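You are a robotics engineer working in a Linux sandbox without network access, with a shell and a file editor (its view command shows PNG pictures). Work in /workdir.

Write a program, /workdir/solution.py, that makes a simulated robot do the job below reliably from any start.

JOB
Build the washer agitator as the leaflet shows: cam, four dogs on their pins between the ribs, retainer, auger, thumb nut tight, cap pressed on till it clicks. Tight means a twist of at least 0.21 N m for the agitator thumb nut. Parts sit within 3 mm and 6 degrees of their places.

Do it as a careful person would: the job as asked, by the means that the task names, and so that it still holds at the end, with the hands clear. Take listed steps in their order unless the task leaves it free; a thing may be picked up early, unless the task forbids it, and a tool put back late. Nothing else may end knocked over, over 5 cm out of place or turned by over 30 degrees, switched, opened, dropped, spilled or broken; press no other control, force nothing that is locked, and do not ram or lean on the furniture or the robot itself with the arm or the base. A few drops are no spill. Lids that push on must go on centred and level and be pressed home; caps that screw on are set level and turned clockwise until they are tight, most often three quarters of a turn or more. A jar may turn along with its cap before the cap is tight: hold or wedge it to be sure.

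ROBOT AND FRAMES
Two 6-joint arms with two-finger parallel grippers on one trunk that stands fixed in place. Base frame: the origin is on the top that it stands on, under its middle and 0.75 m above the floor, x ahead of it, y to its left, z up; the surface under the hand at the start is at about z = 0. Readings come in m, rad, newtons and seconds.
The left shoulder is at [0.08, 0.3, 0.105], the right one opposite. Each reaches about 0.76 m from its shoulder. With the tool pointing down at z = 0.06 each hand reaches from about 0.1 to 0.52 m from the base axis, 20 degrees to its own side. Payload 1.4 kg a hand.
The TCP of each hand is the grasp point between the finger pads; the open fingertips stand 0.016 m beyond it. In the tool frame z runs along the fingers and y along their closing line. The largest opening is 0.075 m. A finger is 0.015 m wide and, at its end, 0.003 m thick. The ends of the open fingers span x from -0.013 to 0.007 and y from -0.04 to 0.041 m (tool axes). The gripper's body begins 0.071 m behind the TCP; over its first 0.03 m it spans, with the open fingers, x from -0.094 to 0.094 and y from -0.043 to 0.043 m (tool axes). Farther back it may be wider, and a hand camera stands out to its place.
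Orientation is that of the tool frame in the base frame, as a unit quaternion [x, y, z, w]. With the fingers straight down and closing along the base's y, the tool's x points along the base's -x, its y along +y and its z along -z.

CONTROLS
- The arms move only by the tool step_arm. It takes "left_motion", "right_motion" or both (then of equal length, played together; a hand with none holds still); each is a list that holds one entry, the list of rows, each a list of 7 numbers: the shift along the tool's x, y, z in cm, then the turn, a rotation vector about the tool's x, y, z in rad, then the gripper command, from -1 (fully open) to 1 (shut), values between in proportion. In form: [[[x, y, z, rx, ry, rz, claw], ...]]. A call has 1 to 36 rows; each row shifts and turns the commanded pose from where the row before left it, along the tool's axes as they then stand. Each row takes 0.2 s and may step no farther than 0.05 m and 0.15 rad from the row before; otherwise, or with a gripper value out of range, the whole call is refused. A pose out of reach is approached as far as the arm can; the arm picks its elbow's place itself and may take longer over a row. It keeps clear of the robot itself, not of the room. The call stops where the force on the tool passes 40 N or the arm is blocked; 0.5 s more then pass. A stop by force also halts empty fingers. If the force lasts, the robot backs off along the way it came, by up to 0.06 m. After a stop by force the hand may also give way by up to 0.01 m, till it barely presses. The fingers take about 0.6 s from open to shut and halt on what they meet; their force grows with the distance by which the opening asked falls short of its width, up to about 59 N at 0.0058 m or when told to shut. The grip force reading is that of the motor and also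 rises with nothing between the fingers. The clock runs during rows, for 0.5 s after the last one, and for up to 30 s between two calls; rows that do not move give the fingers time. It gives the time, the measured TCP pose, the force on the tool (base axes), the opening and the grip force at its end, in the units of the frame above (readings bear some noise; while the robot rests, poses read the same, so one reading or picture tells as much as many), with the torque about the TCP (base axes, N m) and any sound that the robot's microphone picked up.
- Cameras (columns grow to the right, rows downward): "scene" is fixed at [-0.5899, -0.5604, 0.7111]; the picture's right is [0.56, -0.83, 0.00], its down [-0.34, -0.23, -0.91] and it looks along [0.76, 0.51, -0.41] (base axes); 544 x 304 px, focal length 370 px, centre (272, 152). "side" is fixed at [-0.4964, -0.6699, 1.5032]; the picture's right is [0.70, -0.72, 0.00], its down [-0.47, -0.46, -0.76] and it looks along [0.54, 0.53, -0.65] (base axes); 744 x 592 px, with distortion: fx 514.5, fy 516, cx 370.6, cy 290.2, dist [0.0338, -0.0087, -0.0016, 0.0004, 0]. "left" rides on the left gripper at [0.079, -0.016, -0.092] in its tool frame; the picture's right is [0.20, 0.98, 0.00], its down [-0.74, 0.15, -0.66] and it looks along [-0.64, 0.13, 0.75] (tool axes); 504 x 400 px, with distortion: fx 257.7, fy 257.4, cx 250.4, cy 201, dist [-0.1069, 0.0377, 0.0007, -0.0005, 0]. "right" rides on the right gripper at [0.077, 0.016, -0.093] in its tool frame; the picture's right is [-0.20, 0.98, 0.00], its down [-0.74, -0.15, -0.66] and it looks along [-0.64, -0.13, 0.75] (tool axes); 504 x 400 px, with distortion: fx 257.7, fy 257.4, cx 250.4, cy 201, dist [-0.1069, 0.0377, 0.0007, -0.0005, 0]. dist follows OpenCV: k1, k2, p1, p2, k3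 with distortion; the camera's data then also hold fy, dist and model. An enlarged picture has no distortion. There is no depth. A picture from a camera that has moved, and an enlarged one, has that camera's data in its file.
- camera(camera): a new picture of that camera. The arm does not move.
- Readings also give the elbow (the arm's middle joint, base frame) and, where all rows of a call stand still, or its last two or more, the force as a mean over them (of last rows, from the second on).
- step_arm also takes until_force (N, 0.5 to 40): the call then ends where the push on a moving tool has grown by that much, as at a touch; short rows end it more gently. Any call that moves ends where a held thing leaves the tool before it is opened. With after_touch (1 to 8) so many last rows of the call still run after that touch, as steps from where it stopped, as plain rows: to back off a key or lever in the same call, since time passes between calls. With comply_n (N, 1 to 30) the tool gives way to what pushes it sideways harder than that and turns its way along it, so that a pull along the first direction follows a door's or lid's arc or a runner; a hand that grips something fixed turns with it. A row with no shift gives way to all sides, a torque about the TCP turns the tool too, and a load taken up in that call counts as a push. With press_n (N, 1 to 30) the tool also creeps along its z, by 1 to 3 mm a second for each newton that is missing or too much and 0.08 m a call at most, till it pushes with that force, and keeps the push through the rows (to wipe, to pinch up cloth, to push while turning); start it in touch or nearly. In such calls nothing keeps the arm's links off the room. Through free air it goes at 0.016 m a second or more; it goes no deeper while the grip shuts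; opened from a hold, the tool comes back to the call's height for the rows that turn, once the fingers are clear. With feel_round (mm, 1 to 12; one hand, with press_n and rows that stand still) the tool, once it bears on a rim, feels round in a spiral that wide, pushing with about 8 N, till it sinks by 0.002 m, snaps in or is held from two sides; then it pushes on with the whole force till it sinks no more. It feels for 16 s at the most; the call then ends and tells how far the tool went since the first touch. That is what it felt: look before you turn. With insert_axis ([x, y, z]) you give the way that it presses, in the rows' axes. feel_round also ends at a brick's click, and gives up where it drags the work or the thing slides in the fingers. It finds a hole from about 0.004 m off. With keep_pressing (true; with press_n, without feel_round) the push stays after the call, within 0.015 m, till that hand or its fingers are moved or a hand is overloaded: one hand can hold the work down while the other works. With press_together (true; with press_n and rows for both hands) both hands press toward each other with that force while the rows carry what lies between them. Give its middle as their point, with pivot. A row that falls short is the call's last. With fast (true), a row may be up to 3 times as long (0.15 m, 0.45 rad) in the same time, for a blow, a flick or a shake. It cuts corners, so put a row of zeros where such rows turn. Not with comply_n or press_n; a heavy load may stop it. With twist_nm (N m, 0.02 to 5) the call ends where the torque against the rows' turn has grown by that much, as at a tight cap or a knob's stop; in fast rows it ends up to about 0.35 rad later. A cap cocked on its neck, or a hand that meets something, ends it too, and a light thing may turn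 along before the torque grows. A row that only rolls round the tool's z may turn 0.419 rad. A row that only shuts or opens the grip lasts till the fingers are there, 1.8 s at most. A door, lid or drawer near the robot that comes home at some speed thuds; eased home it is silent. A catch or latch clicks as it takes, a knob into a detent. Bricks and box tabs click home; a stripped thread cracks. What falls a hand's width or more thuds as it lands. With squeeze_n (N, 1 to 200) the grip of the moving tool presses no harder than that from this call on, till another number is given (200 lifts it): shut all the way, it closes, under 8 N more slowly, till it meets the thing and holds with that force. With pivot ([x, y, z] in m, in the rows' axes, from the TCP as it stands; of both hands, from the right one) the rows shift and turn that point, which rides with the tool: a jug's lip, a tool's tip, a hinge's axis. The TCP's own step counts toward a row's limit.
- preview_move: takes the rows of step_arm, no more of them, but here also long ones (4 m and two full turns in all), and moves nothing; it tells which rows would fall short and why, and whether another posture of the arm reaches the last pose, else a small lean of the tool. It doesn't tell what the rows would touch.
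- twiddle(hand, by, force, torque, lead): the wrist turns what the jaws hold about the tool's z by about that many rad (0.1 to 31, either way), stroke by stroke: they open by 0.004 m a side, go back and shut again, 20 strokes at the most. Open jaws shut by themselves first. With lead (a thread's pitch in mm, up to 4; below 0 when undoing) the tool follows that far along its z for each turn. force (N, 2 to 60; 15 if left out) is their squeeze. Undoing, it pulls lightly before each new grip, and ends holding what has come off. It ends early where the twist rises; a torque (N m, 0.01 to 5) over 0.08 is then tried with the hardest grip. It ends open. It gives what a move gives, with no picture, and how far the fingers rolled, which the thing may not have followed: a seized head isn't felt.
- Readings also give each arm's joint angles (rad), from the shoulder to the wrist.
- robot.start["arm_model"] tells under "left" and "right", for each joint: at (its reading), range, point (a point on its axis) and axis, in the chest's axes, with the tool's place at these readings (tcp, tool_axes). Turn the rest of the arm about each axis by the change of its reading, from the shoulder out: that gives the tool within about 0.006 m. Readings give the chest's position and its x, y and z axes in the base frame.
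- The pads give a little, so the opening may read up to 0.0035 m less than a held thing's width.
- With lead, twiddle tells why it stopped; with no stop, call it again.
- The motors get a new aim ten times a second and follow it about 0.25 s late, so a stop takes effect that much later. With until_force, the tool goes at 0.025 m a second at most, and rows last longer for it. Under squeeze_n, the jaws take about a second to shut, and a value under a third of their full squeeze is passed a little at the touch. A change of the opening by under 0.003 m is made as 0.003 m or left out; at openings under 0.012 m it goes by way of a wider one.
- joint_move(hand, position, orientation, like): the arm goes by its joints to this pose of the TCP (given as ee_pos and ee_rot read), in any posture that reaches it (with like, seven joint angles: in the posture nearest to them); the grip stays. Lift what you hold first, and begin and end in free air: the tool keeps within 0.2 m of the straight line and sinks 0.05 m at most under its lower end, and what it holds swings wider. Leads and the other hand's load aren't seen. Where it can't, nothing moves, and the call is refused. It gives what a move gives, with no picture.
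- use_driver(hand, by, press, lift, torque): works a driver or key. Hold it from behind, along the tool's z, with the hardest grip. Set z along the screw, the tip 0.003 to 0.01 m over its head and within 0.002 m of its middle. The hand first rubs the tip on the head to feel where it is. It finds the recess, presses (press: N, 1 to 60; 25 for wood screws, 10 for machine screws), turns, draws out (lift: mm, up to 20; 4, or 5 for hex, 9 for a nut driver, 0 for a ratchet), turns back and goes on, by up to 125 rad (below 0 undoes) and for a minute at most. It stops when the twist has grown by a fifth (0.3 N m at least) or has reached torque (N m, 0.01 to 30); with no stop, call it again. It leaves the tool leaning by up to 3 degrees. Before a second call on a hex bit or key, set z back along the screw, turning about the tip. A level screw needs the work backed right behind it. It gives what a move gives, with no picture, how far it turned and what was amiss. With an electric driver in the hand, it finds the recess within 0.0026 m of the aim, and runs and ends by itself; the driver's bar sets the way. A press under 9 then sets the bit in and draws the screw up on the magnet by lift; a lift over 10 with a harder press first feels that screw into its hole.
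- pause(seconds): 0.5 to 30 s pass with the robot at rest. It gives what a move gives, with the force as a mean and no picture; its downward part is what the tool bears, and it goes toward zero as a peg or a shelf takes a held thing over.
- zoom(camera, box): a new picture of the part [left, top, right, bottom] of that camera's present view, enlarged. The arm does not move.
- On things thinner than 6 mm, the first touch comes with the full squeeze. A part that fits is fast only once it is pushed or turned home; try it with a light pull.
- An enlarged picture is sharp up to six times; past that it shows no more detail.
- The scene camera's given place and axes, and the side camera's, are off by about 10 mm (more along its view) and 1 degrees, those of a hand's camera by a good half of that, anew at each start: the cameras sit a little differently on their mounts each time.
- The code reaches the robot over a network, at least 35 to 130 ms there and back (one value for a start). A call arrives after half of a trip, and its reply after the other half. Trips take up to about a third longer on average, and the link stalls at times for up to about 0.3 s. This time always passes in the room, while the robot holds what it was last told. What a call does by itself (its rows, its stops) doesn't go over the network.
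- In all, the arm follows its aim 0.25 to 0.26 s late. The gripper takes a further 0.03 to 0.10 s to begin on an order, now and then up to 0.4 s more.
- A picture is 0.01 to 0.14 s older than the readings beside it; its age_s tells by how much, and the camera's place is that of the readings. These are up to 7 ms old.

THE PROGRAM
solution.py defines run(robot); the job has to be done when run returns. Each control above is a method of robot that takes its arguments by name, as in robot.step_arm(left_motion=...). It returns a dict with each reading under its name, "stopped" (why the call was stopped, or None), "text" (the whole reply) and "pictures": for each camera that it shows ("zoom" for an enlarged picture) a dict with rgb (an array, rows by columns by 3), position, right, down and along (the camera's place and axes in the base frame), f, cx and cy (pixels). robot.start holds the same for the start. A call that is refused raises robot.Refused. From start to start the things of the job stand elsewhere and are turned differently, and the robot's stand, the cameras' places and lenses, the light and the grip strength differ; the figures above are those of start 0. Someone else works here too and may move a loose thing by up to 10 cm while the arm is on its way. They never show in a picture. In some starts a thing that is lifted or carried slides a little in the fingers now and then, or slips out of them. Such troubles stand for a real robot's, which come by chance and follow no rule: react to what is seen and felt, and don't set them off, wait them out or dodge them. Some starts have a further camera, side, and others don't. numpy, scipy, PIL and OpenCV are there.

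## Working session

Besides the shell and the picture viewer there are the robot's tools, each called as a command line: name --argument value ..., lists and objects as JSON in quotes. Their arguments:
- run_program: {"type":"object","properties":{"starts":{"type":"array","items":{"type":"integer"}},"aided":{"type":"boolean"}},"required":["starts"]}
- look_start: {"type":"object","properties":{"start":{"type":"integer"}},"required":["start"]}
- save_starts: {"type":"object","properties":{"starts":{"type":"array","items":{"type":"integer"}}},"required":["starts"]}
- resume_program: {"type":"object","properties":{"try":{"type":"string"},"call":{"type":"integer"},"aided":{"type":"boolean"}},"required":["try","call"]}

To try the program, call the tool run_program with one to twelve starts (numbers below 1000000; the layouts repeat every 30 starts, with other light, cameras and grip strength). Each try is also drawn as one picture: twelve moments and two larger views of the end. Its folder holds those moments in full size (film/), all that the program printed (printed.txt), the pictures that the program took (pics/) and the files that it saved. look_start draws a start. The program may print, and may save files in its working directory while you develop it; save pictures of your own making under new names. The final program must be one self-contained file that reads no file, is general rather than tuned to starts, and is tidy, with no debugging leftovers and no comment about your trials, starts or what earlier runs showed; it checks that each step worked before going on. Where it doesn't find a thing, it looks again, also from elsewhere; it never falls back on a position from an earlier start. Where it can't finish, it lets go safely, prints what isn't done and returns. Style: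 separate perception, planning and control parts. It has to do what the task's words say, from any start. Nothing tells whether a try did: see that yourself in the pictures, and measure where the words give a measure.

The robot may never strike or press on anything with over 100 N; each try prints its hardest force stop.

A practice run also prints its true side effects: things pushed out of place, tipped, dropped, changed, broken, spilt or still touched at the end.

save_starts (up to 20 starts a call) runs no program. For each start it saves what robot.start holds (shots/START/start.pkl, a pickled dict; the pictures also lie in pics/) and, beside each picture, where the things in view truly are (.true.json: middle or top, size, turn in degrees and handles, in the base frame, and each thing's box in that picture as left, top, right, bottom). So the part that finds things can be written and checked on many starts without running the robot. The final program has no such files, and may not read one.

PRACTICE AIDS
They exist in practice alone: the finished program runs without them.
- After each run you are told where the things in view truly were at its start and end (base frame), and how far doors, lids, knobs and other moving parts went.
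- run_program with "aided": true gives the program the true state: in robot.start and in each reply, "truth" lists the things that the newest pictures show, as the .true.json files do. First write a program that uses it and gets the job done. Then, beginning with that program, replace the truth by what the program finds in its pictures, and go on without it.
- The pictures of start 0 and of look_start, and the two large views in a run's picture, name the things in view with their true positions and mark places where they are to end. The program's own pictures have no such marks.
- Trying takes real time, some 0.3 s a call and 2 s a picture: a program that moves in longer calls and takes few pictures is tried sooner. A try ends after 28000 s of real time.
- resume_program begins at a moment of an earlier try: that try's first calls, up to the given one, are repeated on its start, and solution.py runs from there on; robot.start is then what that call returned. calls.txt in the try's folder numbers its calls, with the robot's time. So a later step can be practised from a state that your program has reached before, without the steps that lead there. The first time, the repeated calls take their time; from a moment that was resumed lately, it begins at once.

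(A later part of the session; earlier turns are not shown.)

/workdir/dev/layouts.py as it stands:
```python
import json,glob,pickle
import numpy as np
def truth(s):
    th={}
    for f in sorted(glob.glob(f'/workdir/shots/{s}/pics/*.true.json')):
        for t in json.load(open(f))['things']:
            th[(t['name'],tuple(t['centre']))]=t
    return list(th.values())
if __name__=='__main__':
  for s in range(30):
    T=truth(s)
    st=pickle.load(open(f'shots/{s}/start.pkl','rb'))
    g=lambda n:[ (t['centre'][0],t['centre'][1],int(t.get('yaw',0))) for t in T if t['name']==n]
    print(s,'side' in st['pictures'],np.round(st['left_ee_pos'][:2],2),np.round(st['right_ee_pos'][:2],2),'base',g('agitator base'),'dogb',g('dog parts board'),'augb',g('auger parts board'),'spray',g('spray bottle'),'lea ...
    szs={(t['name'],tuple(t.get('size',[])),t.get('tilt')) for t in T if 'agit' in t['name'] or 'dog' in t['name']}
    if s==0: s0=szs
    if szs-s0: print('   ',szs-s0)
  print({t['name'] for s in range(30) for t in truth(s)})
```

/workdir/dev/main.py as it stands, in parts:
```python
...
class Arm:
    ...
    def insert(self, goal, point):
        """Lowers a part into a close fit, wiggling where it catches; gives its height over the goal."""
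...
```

```bash
cd /workdir && grep -v 'head pan' runs/026_start1/log.txt | awk '/fit the cam t=/,/fit dog 1/' | cut -c1-170; grep -v 'head pan' runs/026_start1/log.txt | awk '/fit the auger/,/tighten/' | cut -c1-170;  grep -v 'head pan' runs/026_start1/log.txt | awk '/tighten/,0' | grep -v '#\|settle\|shut' | tail -48 | cut -c1-130
```

```text
== c59 fit the cam t=122 cpu=49 wall=01:00:43
   c60-59 free_spot [150.  50.   0.]
  #38 c62 sight cam 0.79 (273.7 254.9 7.8 y-89.1 t0.2) d [-0.   0.2 -0.2] [ 0.  -0.2  0.2] 3.6s
   c66-66 settle [-0.3  0.7 -0.4  0.9  5.4  2.9] lag [ 0.5 -1.1  2.5]
   c67-67 shut 20.5 mm 21 N
  #39 c69 sight_load cam 0.77 (-0.3 0.1 35.1 y-105.0 t179.9) d [ 0.2  0.1 -0.1] [ 0.   0.1 -0. ] 0.3s
  #40 c71 sight_load cam 0.78 (-0.5 0.1 35.5 y-105.0 t179.8) d [-0.1 -0.   0.3] [ 0.1  0.2 -0. ] 0.3s
   c74-77 lower [-0.2  0.9 -2.6  0.6  3.  -2. ] lag [ 1.9 -2.6  7.3] F [ 0.8 -1.3  7.7]
  #41 c81 sight cam 0.76 (149.5 49.6 2.7 y-149.8 t0.8) d [-0.7  0.5  0. ] [-0.7  0.5  0. ] 0.9s
  #42 c85 sight cam 0.83 (135.6 54.5 2.5 y30.1 t0.6) d [-13.9   4.8  -0.2] [ 0.5  0.1 -0. ] 3.7s
  #43 c88 sight cam 0.80 (135.8 54.7 3.7 y30.2 t0.7) d [0.2 0.2 1.1] [ 0.7 -0.   0.1] 3.9s
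   c92-97 settle [ 0.1 -0.6 -0.1  5.2  1.4 -1.2] lag [ 1.3 -0.8  1.7]
   c98-98 shut 20.8 mm 22 N
  c99 STOP stopped in row 4 (right hand): the held thing left the tool; the commanded pose is now the measured one
!! c99 Trying to fit the cam: the right arm was stopped: stopped in row 4 (right hand): the held thing left the tool; the commanded pose is now the measured one.
== c99 recover right opening 0.0
  #44 c104 sight base 0.78 (184.5 -124.8 0.4 y9.8 t0.3) d [ 0.  -0.4  0.4] [ 0.2 -0.1  0.1] 0.4s
  #45 c107 detect cam 0.77 (147.1 50.2 2.1 y32.4 t0.3) 0.5s
  #46 c108 sight cam 0.77 (147.1 50.1 2.3 y32.2 t0.8) d [ 0.  -0.1  0.2] [-0.6  0.6 -0.3] 1.0s
  #47 c112 sight cam 0.84 (133.6 54.7 2.6 y32.2 t0.7) d [-13.5   4.6   0.2] [0.6 0.1 0. ] 3.5s
  #48 c115 sight cam 0.81 (133.0 54.7 3.1 y32.2 t0.6) d [-0.5 -0.   0.5] [0.6 0.1 0.1] 3.9s
   c119-119 settle [ 0.5  0.2 -1.  -4.1 -3.2 -1.5] lag [-0.1  1.2  4.8]
   c120-120 shut 20.8 mm 21 N
  #49 c122 sight_load cam 0.81 (3.9 0.1 37.6 y-134.4 t170.4) d [0.5 0.1 0.3] [-0.  -0.1  0.2] 0.3s
  #50 c124 sight_load cam 0.81 (4.0 0.1 37.5 y-134.5 t170.4) d [ 0.1  0.  -0.1] [-0.1 -0.  -0.1] 0.3s
  #51 c126 sight base 0.65 (184.6 -124.6 0.5 y9.7 t0.3) d [0.1 0.3 0.1] [ 0.3  0.  -0.1] 0.2s
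  #52 c130 sight_load cam 0.82 (4.0 0.0 37.6 y-134.5 t170.3) d [-0.  -0.   0.1] [0.1 0.1 0. ] 0.3s
  #53 c131 sight base 0.65 (184.0 -124.2 0.2 y9.8 t0.2) d [-0.7  0.4 -0.3] [0.2 0.  0.2] 0.2s
   c132-132 settle [-0.2  0.  -0.2  3.8 -0.   2.4] lag [ 1.4 -1.1 -2.8]
   c133-169 lower [ 0.4 -0.3  0.7 -5.   4.6  4. ] lag [-0.4 -0.7  6.8] F [1.1 0.4 5.8]
  #54 c173 sight cam 0.80 (184.2 -124.6 71.7 y10.2 t0.3) d [ 0.6 -0.1  0.2] [0.3 0.  0.7] 1.0s
  #55 c174 sight base 0.76 (183.6 -124.5 -0.3 y10.0 t0.3) d [-0.3 -0.3 -0.5] [ 0.3 -0.   0.2] 0.2s
   c173-174 check_seat [ 0.6 -0.1 -0.   0.3  0.   0.3] 
== c174 fit dog 1 t=276 cpu=80 wall=01:03:36
== c540 fit the auger t=789 cpu=184 wall=01:14:50
  #125 c543 sight auger 0.82 (274.5 -425.1 6.1 y-64.1 t0.6) d [1.  0.6 0.5] [-0.5 -0.3  1.5] 0.6s
   c547-548 settle [ 0.6  0.4 -0.3  5.4  2.2  2.6] lag [-0.2 -0.8  4.1]
   c549-549 shut 51.7 mm 21 N
  #126 c551 sight_load auger 0.77 (21.1 0.2 77.7 y-61.0 t159.9) d [-0.3  0.2 -1. ] [-0.7 -0.1  0.6] 0.2s
  #127 c553 sight_load auger 0.77 (21.4 0.0 79.4 y-63.5 t160.1) d [ 0.3 -0.1  1.7] [-0.8 -0.2 -2.5] 0.3s
  #128 c558 sight_load auger 0.77 (21.5 0.0 79.3 y-64.9 t160.1) d [ 0. -0. -0.] [-0.5  0.  -1.4] 0.3s
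  #129 c559 sight base 0.78 (184.9 -124.4 0.6 y9.7 t0.2) d [1.3 0.2 0.9] [ 0.1  0.1 -0.3] 0.2s
   c560-562 settle [ 0.1  0.4  0.4  1.2  2.1 -3.6] lag [-2.8 -2.5 -2.4]
   c563-582 lower [-0.5 -0.6  0.4 -3.4  6.3  0.1] lag [-2.6 -2.5  4.6] F [0.9 0.3 5.9]
  #130 c586 sight auger 0.79 (185.0 -123.7 58.2 y-63.0 t0.2) d [-0.5  0.3  0. ] [0.2 0.  2.3] 0.3s
  #131 c587 sight base 0.84 (184.2 -124.2 0.2 y9.7 t0.2) d [-0.7  0.2 -0.4] [ 0.2 -0.1  0. ] 0.2s
   c586-587 check_seat [ 0.8  0.5 -0.   0.2  0.   2.3] 
== c587 start the thumb nut t=841 cpu=189 wall=01:16:06
  #132 c590 sight thumb nut 0.68 (275.7 -544.9 7.3 y-45.0 t0.6) d [ 1.5 -0.8  0.6] [-0.4  0.3 -0.1] 1.2s
   c594-594 settle [ 0.   0.4 -0.6  8.  -2.7 -4.3] lag [ 0.7 -1.9  4.3]
   c595-595 shut 27.0 mm 21 N
  #133 c597 sight_load thumb nut 0.79 (1.6 -0.2 21.9 y179.6 t162.9) d [ 0.3 -0.2 -0.1] [ 0.4 -0.  -0.7] 0.4s
   c598-598 shut 27.0 mm 45 N
  #134 c600 sight_load thumb nut 0.83 (1.6 -0.2 21.9 y179.6 t163.0) d [-0.1 -0.   0. ] [-0.  -0.1  0.1] 0.5s
  #135 c602 sight auger 0.72 (183.0 -123.6 58.2 y-64.2 t0.8) d [-1.2  0.6 -0. ] [ 0.8  0.1 -1.2] 0.4s
  #136 c604 sight_load thumb nut 0.84 (1.6 -0.2 21.9 y179.6 t163.0) d [ 0.  0. -0.] [-0.  0.  0.] 0.6s
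  #137 c605 sight auger 0.72 (182.9 -123.9 57.9 y-64.6 t0.7) d [-0.1 -0.3 -0.3] [ 0.7  0.  -0.5] 0.3s
   c606-607 settle [-0.  -0.1  0.6  4.7 -3.8 -5.4] lag [ 0.3 -0.  -0.4]
   c608-612 lower [ 0.7  0.2 -1.2 -3.2  2.1 -3. ] lag [-1.4 -1.3  7.5] F [2.3 1.4 8. ]
   c613-613 swing -110 False (180.9 -124.9 169.7 y178.5 t161.0) F [-2.  -2.6  5.8] T [-42.  -7.  14.] op 27.0
   c598-615 start_thread (181.4 -125.0 170.4 y178.6 t161.2) [-0.8 -2.9 -8.6]
== c618 tighten the thumb nut t=888 cpu=195 wall=01:17:35
== c618 tighten the thumb nut t=888 cpu=195 wall=01:17:35
   c625-625 swing -110 False (181.6 -125.3 170.8 y-179.2 t162.0) F [-0.3  0.1  0.8] T [-63.  -9.  11.] op 26.8
   c632-632 swing -110 False (181.0 -125.0 169.5 y179.8 t162.4) F [-0.5  0.   0. ] T [-11. -15.   0.] op 26.5
   c639-639 swing -110 False (181.3 -124.7 169.1 y-179.7 t162.0) F [ 0.4 -1.5 -0.8] T [-24. -10.   9.] op 26.8
   c647-647 swing -110 False (181.5 -124.9 168.7 y-179.3 t161.8) F [ 1.4 -0.1  0.9] T [-71.  12.  11.] op 26.8
   c656-656 swing -110 False (180.9 -124.9 168.0 y-179.6 t162.5) F [ 1.7 -0.6 -0.4] T [-23.  18.  14.] op 27.0
   c664-664 swing -110 False (181.4 -124.5 167.6 y-179.9 t161.9) F [ 1.5 -0.7  0.4] T [-34.   6.  10.] op 27.0
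   c672-672 swing -110 False (181.0 -124.9 168.5 y-179.8 t161.7) F [ 1.9 -2.3  0.2] T [-21.  -1.  12.] op 26.8
   c680-680 swing -110 False (181.0 -125.0 167.5 y-179.7 t161.4) F [ 1.7 -1.3  0.5] T [-31.  11.   7.] op 26.5
   c688-688 swing -110 False (180.6 -124.7 167.8 y-179.4 t162.2) F [ 0.1 -3.  -0.9] T [-6. -8. 11.] op 26.5
   c695-695 swing -110 False (181.7 -124.8 167.1 y-179.5 t161.8) F [-0.7 -1.1  0. ] T [-10. -18.   8.] op 26.8
   c706-706 swing -110 False (180.6 -124.9 166.5 y-179.8 t162.4) F [-0.8 -1.1 -0.1] T [-29.  -2.  10.] op 26.8
   c715-715 swing -110 False (180.3 -125.0 166.6 y-179.5 t162.2) F [-0.3 -0.1 -0.3] T [-42.  -8.   9.] op 27.0
   c723-723 swing -110 False (179.6 -124.7 166.0 y-179.9 t162.5) F [ 1.6 -0.7  0.8] T [-4. 29. 13.] op 26.8
   c731-731 swing -110 False (180.6 -124.9 165.7 y-179.5 t162.2) F [ 0.6 -2.2  0.5] T [-31.   3.   3.] op 26.8
   c739-739 swing -110 False (180.8 -125.1 164.3 y-179.9 t162.5) F [-0.5 -2.   0.1] T [-15.   5.   3.] op 26.5
   c748-748 swing -110 False (180.3 -124.7 164.3 y-179.2 t161.9) F [ 0.6 -0.2 -0.3] T [-25.   9.  12.] op 26.8
   c755-755 swing -110 False (181.6 -124.9 163.5 y-179.5 t162.1) F [ 1.  -1.4  0.3] T [-51.  17.   6.] op 27.0
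   c763-763 swing -110 False (181.7 -125.2 163.9 y-179.8 t162.2) F [-0.3 -0.3 -0.5] T [-56.   3.   8.] op 27.0
  c770 STOP stopped in row 14 (right hand): the torque grew by the amount asked; the commanded pose is now the measured one
   c770-770 swing -110 True (181.0 -126.1 162.5 y-160.9 t162.5) F [-0.1  0.  -0.4] T [  5.   1. -11.] op 27.0
   c771-771 swing -2 False (180.9 -126.0 162.4 y-161.2 t162.6) F [ 1.1 -3.  -0.2] T [15. 11. 25.] op 27.0
   c772-772 twist 0.20
   c773-773 swing -2 False (181.2 -126.1 162.4 y-162.3 t162.5) F [ 1.  -3.1  0.8] T [ 6.  8. 27.] op 27.0
   c774-774 twist 0.28
   c775-775 swing -2 False (181.2 -126.1 162.4 y-163.9 t162.5) F [0.  0.  1.1] T [-23.  -6.  26.] op 27.0
   c776-776 twist 0.31
   c777-777 swing -2 False (181.2 -126.0 162.4 y-165.8 t162.3) F [ 0.5 -1.4 -0.5] T [ -2. -10.  30.] op 27.0
   c778-778 twist 0.38
   c779-779 swing -2 False (181.5 -126.1 162.3 y-167.7 t162.3) F [ 0.3 -1.5 -0.7] T [-4. -6. 41.] op 27.0
   c780-780 twist 0.37
   c781-781 swing -2 False (181.6 -126.1 162.3 y-169.5 t162.3) F [-0.6 -1.6  0.9] T [-25.  -4.  46.] op 27.0
   c782-782 twist 0.46
   c786-787 check_seat [  2.8  -1.1   0.2   0.7   0.4 156.2] 
== c787 set the cap on t=1198 cpu=210 wall=01:32:11
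   c796-796 drive SHORT right [-0.3  1.2 -8.9 11.9 18.5  2.9] [-33.1  21.   92.5  53.6 103.9  51.3] [-33.   19.5  92.3  53.6 103.8
   c807-813 lower [  0.8  -0.5   0.1 -11.1   8.1   3. ] lag [-1.6 -1.1  6.5] F [0.8 1.  6.2]
   c817-818 check_seat [ 0.3 -0.6  0.8  0.3  0.1  1.1] 
== c818 press the cap home t=1238 cpu=215 wall=01:33:20
   c824-827 lower [ 0.   0.1 -1.  -6.9  3.4  1.4] lag [-0.6 -0.6  6.8] F [0.3 1.1 6.5]
   c828-828 push_down 10 (181.6 -128.6 182.4 y-125.4 t166.1) F [-0.3 -0.7 12.1]
   c829-829 push_down 14 (181.4 -128.6 182.1 y-125.4 t165.3) F [-0.3 -1.  15.4]
   c830-830 push_down 18 (181.3 -128.8 180.2 y-125.3 t164.4) F [-1.5 -1.9 19.9]
  c831 HEARD snap
   c831-831 push_down 22 (180.8 -128.9 178.2 y-125.4 t163.6) F [-2.7 -3.2 24.2]
   c834-835 check_seat [ -0.3  -0.8  -0.8   0.1  -0.3 122.5] 
== c835 take the hands away t=1266 cpu=216 wall=01:35:05
!! c836 The agitator is built.
```

```bash
cd /workdir && python3 - <<'E'
import sys;sys.path.insert(0,'/workdir/dev')
from layouts import *
for t in truth(2):print(t)
E
grep -v 'head pan' runs/026_start3/log.txt | awk '/fit dog 1 t=/,/c197/' | cut -c1-170
```

```text
{'name': 'agitator base', 'centre': [0.211, -0.101, 0.076], 'size': [0.2, 0.2, 0.151], 'yaw': 84.0, 'tilt': 0, 'foot_top_z': [0.0, 0.151], 'box': [298, 291, 425, 417]}
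{'name': 'agitator cam', 'centre': [0.221, 0.359, 0.026], 'size': [0.086, 0.086, 0.036], 'yaw': -93.0, 'tilt': 0, 'foot_top_z': [0.008, 0.044], 'box': [187, 293, 215, 321]}
{'name': 'agitator dog', 'centre': [0.332, 0.374, 0.015], 'size': [0.027, 0.014, 0.014], 'yaw': -139.0, 'tilt': 0, 'foot_top_z': [0.008, 0.022], 'box': [231, 290, 239, 301]}
{'name': 'agitator dog', 'centre': [0.316, 0.322, 0.015], 'size': [0.027, 0.014, 0.014], 'yaw': -3.0, 'tilt': 0, 'foot_top_z': [0.008, 0.022], 'box': [238, 298, 252, 308]}
{'name': 'agitator dog', 'centre': [0.321, 0.277, 0.015], 'size': [0.027, 0.014, 0.014], 'yaw': 118.0, 'tilt': 0, 'foot_top_z': [0.008, 0.022], 'box': [253, 302, 269, 312]}
{'name': 'agitator dog', 'centre': [0.31, 0.218, 0.015], 'size': [0.027, 0.014, 0.014], 'yaw': -3.0, 'tilt': 0, 'foot_top_z': [0.008, 0.022], 'box': [271, 310, 285, 321]}
{'name': 'dog retainer', 'centre': [0.215, 0.244, 0.017], 'size': [0.082, 0.082, 0.017], 'yaw': -93.0, 'tilt': 0, 'foot_top_z': [0.008, 0.025], 'box': [202, 317, 250, 338]}
{'name': 'agitator auger', 'centre': [0.266, -0.332, 0.05], 'size': [0.122, 0.122, 0.084], 'yaw': -82.0, 'tilt': 0, 'foot_top_z': [0.008, 0.092], 'box': [485, 360, 586, 448]}
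{'name': 'agitator thumb nut', 'centre': [0.233, -0.459, 0.016], 'size': [0.028, 0.028, 0.015], 'yaw': 124.0, 'tilt': 0, 'foot_top_z': [0.008, 0.023], 'box': [605, 458, 635, 483]}
{'name': 'agitator cap', 'centre': [0.345, -0.443, 0.024], 'size': [0.053, 0.053, 0.031], 'yaw': 62.0, 'tilt': 0, 'foot_top_z': [0.008, 0.039], 'box': [623, 405, 672, 446]}
{'name': 'dog parts board', 'centre': [0.262, 0.299, 0.006], 'size': [0.23, 0.21, 0.011], 'yaw': -93.0, 'tilt': 0, 'foot_top_z': [0.0, 0.011], 'box': [146, 290, 312, 349]}
{'name': 'spray bottle trigger', 'centre': [0.511, -0.315, 0.225], 'handles': [[0.505, -0.315, 0.22]], 'moves': 'turns', 'axis': [0.05, -1.0, 0.0], 'pivot': [0.516, -0.314, 0.248], 'now': -0.0, 'shut_open': [0.0, 20.0], 'box': [614, 212, 629, 245]}
{'name': 'spray bottle', 'centre': [0.548, -0.313, 0.135], 'size': [0.111, 0.058, 0.27], 'yaw': 3.0, 'tilt': 0, 'foot_top_z': [0.0, 0.27], 'box': [591, 192, 649, 376]}
{'name': 'dish sponge', 'centre': [0.582, 0.292, 0.016], 'corners': [[0.544, 0.331, 0.003], [0.532, 0.272, 0.003], [0.62, 0.254, 0.017], [0.632, 0.313, 0.003]], 'top_z': 0.032, 'box': [327, 265, 360, 292]}
{'name': 'auger parts board', 'centre': [0.271, -0.372, 0.006], 'size': [0.23, 0.21, 0.011], 'yaw': -82.0, 'tilt': 0, 'foot_top_z': [0.0, 0.011], 'box': [441, 397, 683, 518]}
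{'name': 'washing machine agitator leaflet', 'centre': [0.551, -0.023, 0.133], 'size': [0.42, 0.193, 0.265], 'yaw': -89.0, 'tilt': 0, 'foot_top_z': [0.0, 0.265], 'box': [345, 164, 601, 363]}
== c152 fit dog 1 t=231 cpu=71 wall=01:02:55
   c153-152 free_spot [150.  20.   0.]
  #52 c156 sight dog 0.77 (405.8 125.8 9.2 y41.1 t0.1) d [-1.8  0.3  1. ] [ 0.  -0.1  0.3] 3.2s
   c160-160 settle [ 0.3 -0.7 -0.2  2.7  1.2  1.5] lag [ 1.  -0.1  4. ]
   c161-161 shut 26.0 mm 22 N
  #53 c163 sight_load dog 0.87 (-1.6 -6.7 19.8 y90.2 t179.9) d [-1.2 -0.1  0.6] [-0.1 -0.   0.3] 0.6s
  #54 c165 sight_load dog 0.85 (-1.6 -6.7 19.7 y90.2 t179.7) d [ 0.  -0.  -0.1] [ 0.  -0.2  0. ] 0.5s
   c168-173 lower [-0.2  0.5 -0.8  5.6  9.  -1.9] lag [ 0.8 -2.1 10.6] F [-0.2 -0.8  6.9]
  #55 c177 sight dog 0.72 (149.5 20.0 1.9 y60.4 t0.1) d [-0.7  0.4  1.1] [-0.1 -0.   0.3] 0.4s
  #56 c181 sight dog 0.04 (167.8 14.4 6.5 y52.3 t0.1) d [18.3 -5.5  4.6] [ 0.   0.  -8.1] 3.2s
!! c181 Trying to fit dog 1: the dog is not where it was.
== c181 recover right opening 41.7
  #57 c186 sight base 0.80 (208.3 -152.9 -0.1 y3.3 t0.5) d [0.1 0.2 0.6] [ 0.5 -0.1 -0.4] 0.4s
  #58 c189 detect dog 0.71 (196.8 -21.4 7.8 y30.3 t0.0) 0.3s
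  #59 c190 sight dog 0.77 (197.2 -22.7 6.6 y33.4 t0.1) d [ 0.5 -1.2 -1.2] [0.1 0.  3.2] 0.3s
   c191-190 free_spot [150.  50.   0.]
!! c190 Trying to fit dog 1: no grasp suits the dog.
== c190 recover left opening 33.9
  #60 c196 sight base 0.80 (208.4 -152.9 -0.0 y3.7 t0.4) d [ 0. -0.  0.] [ 0.3 -0.2  0.4] 0.5s
   c197-196 free_spot [150.  50.   0.]
```

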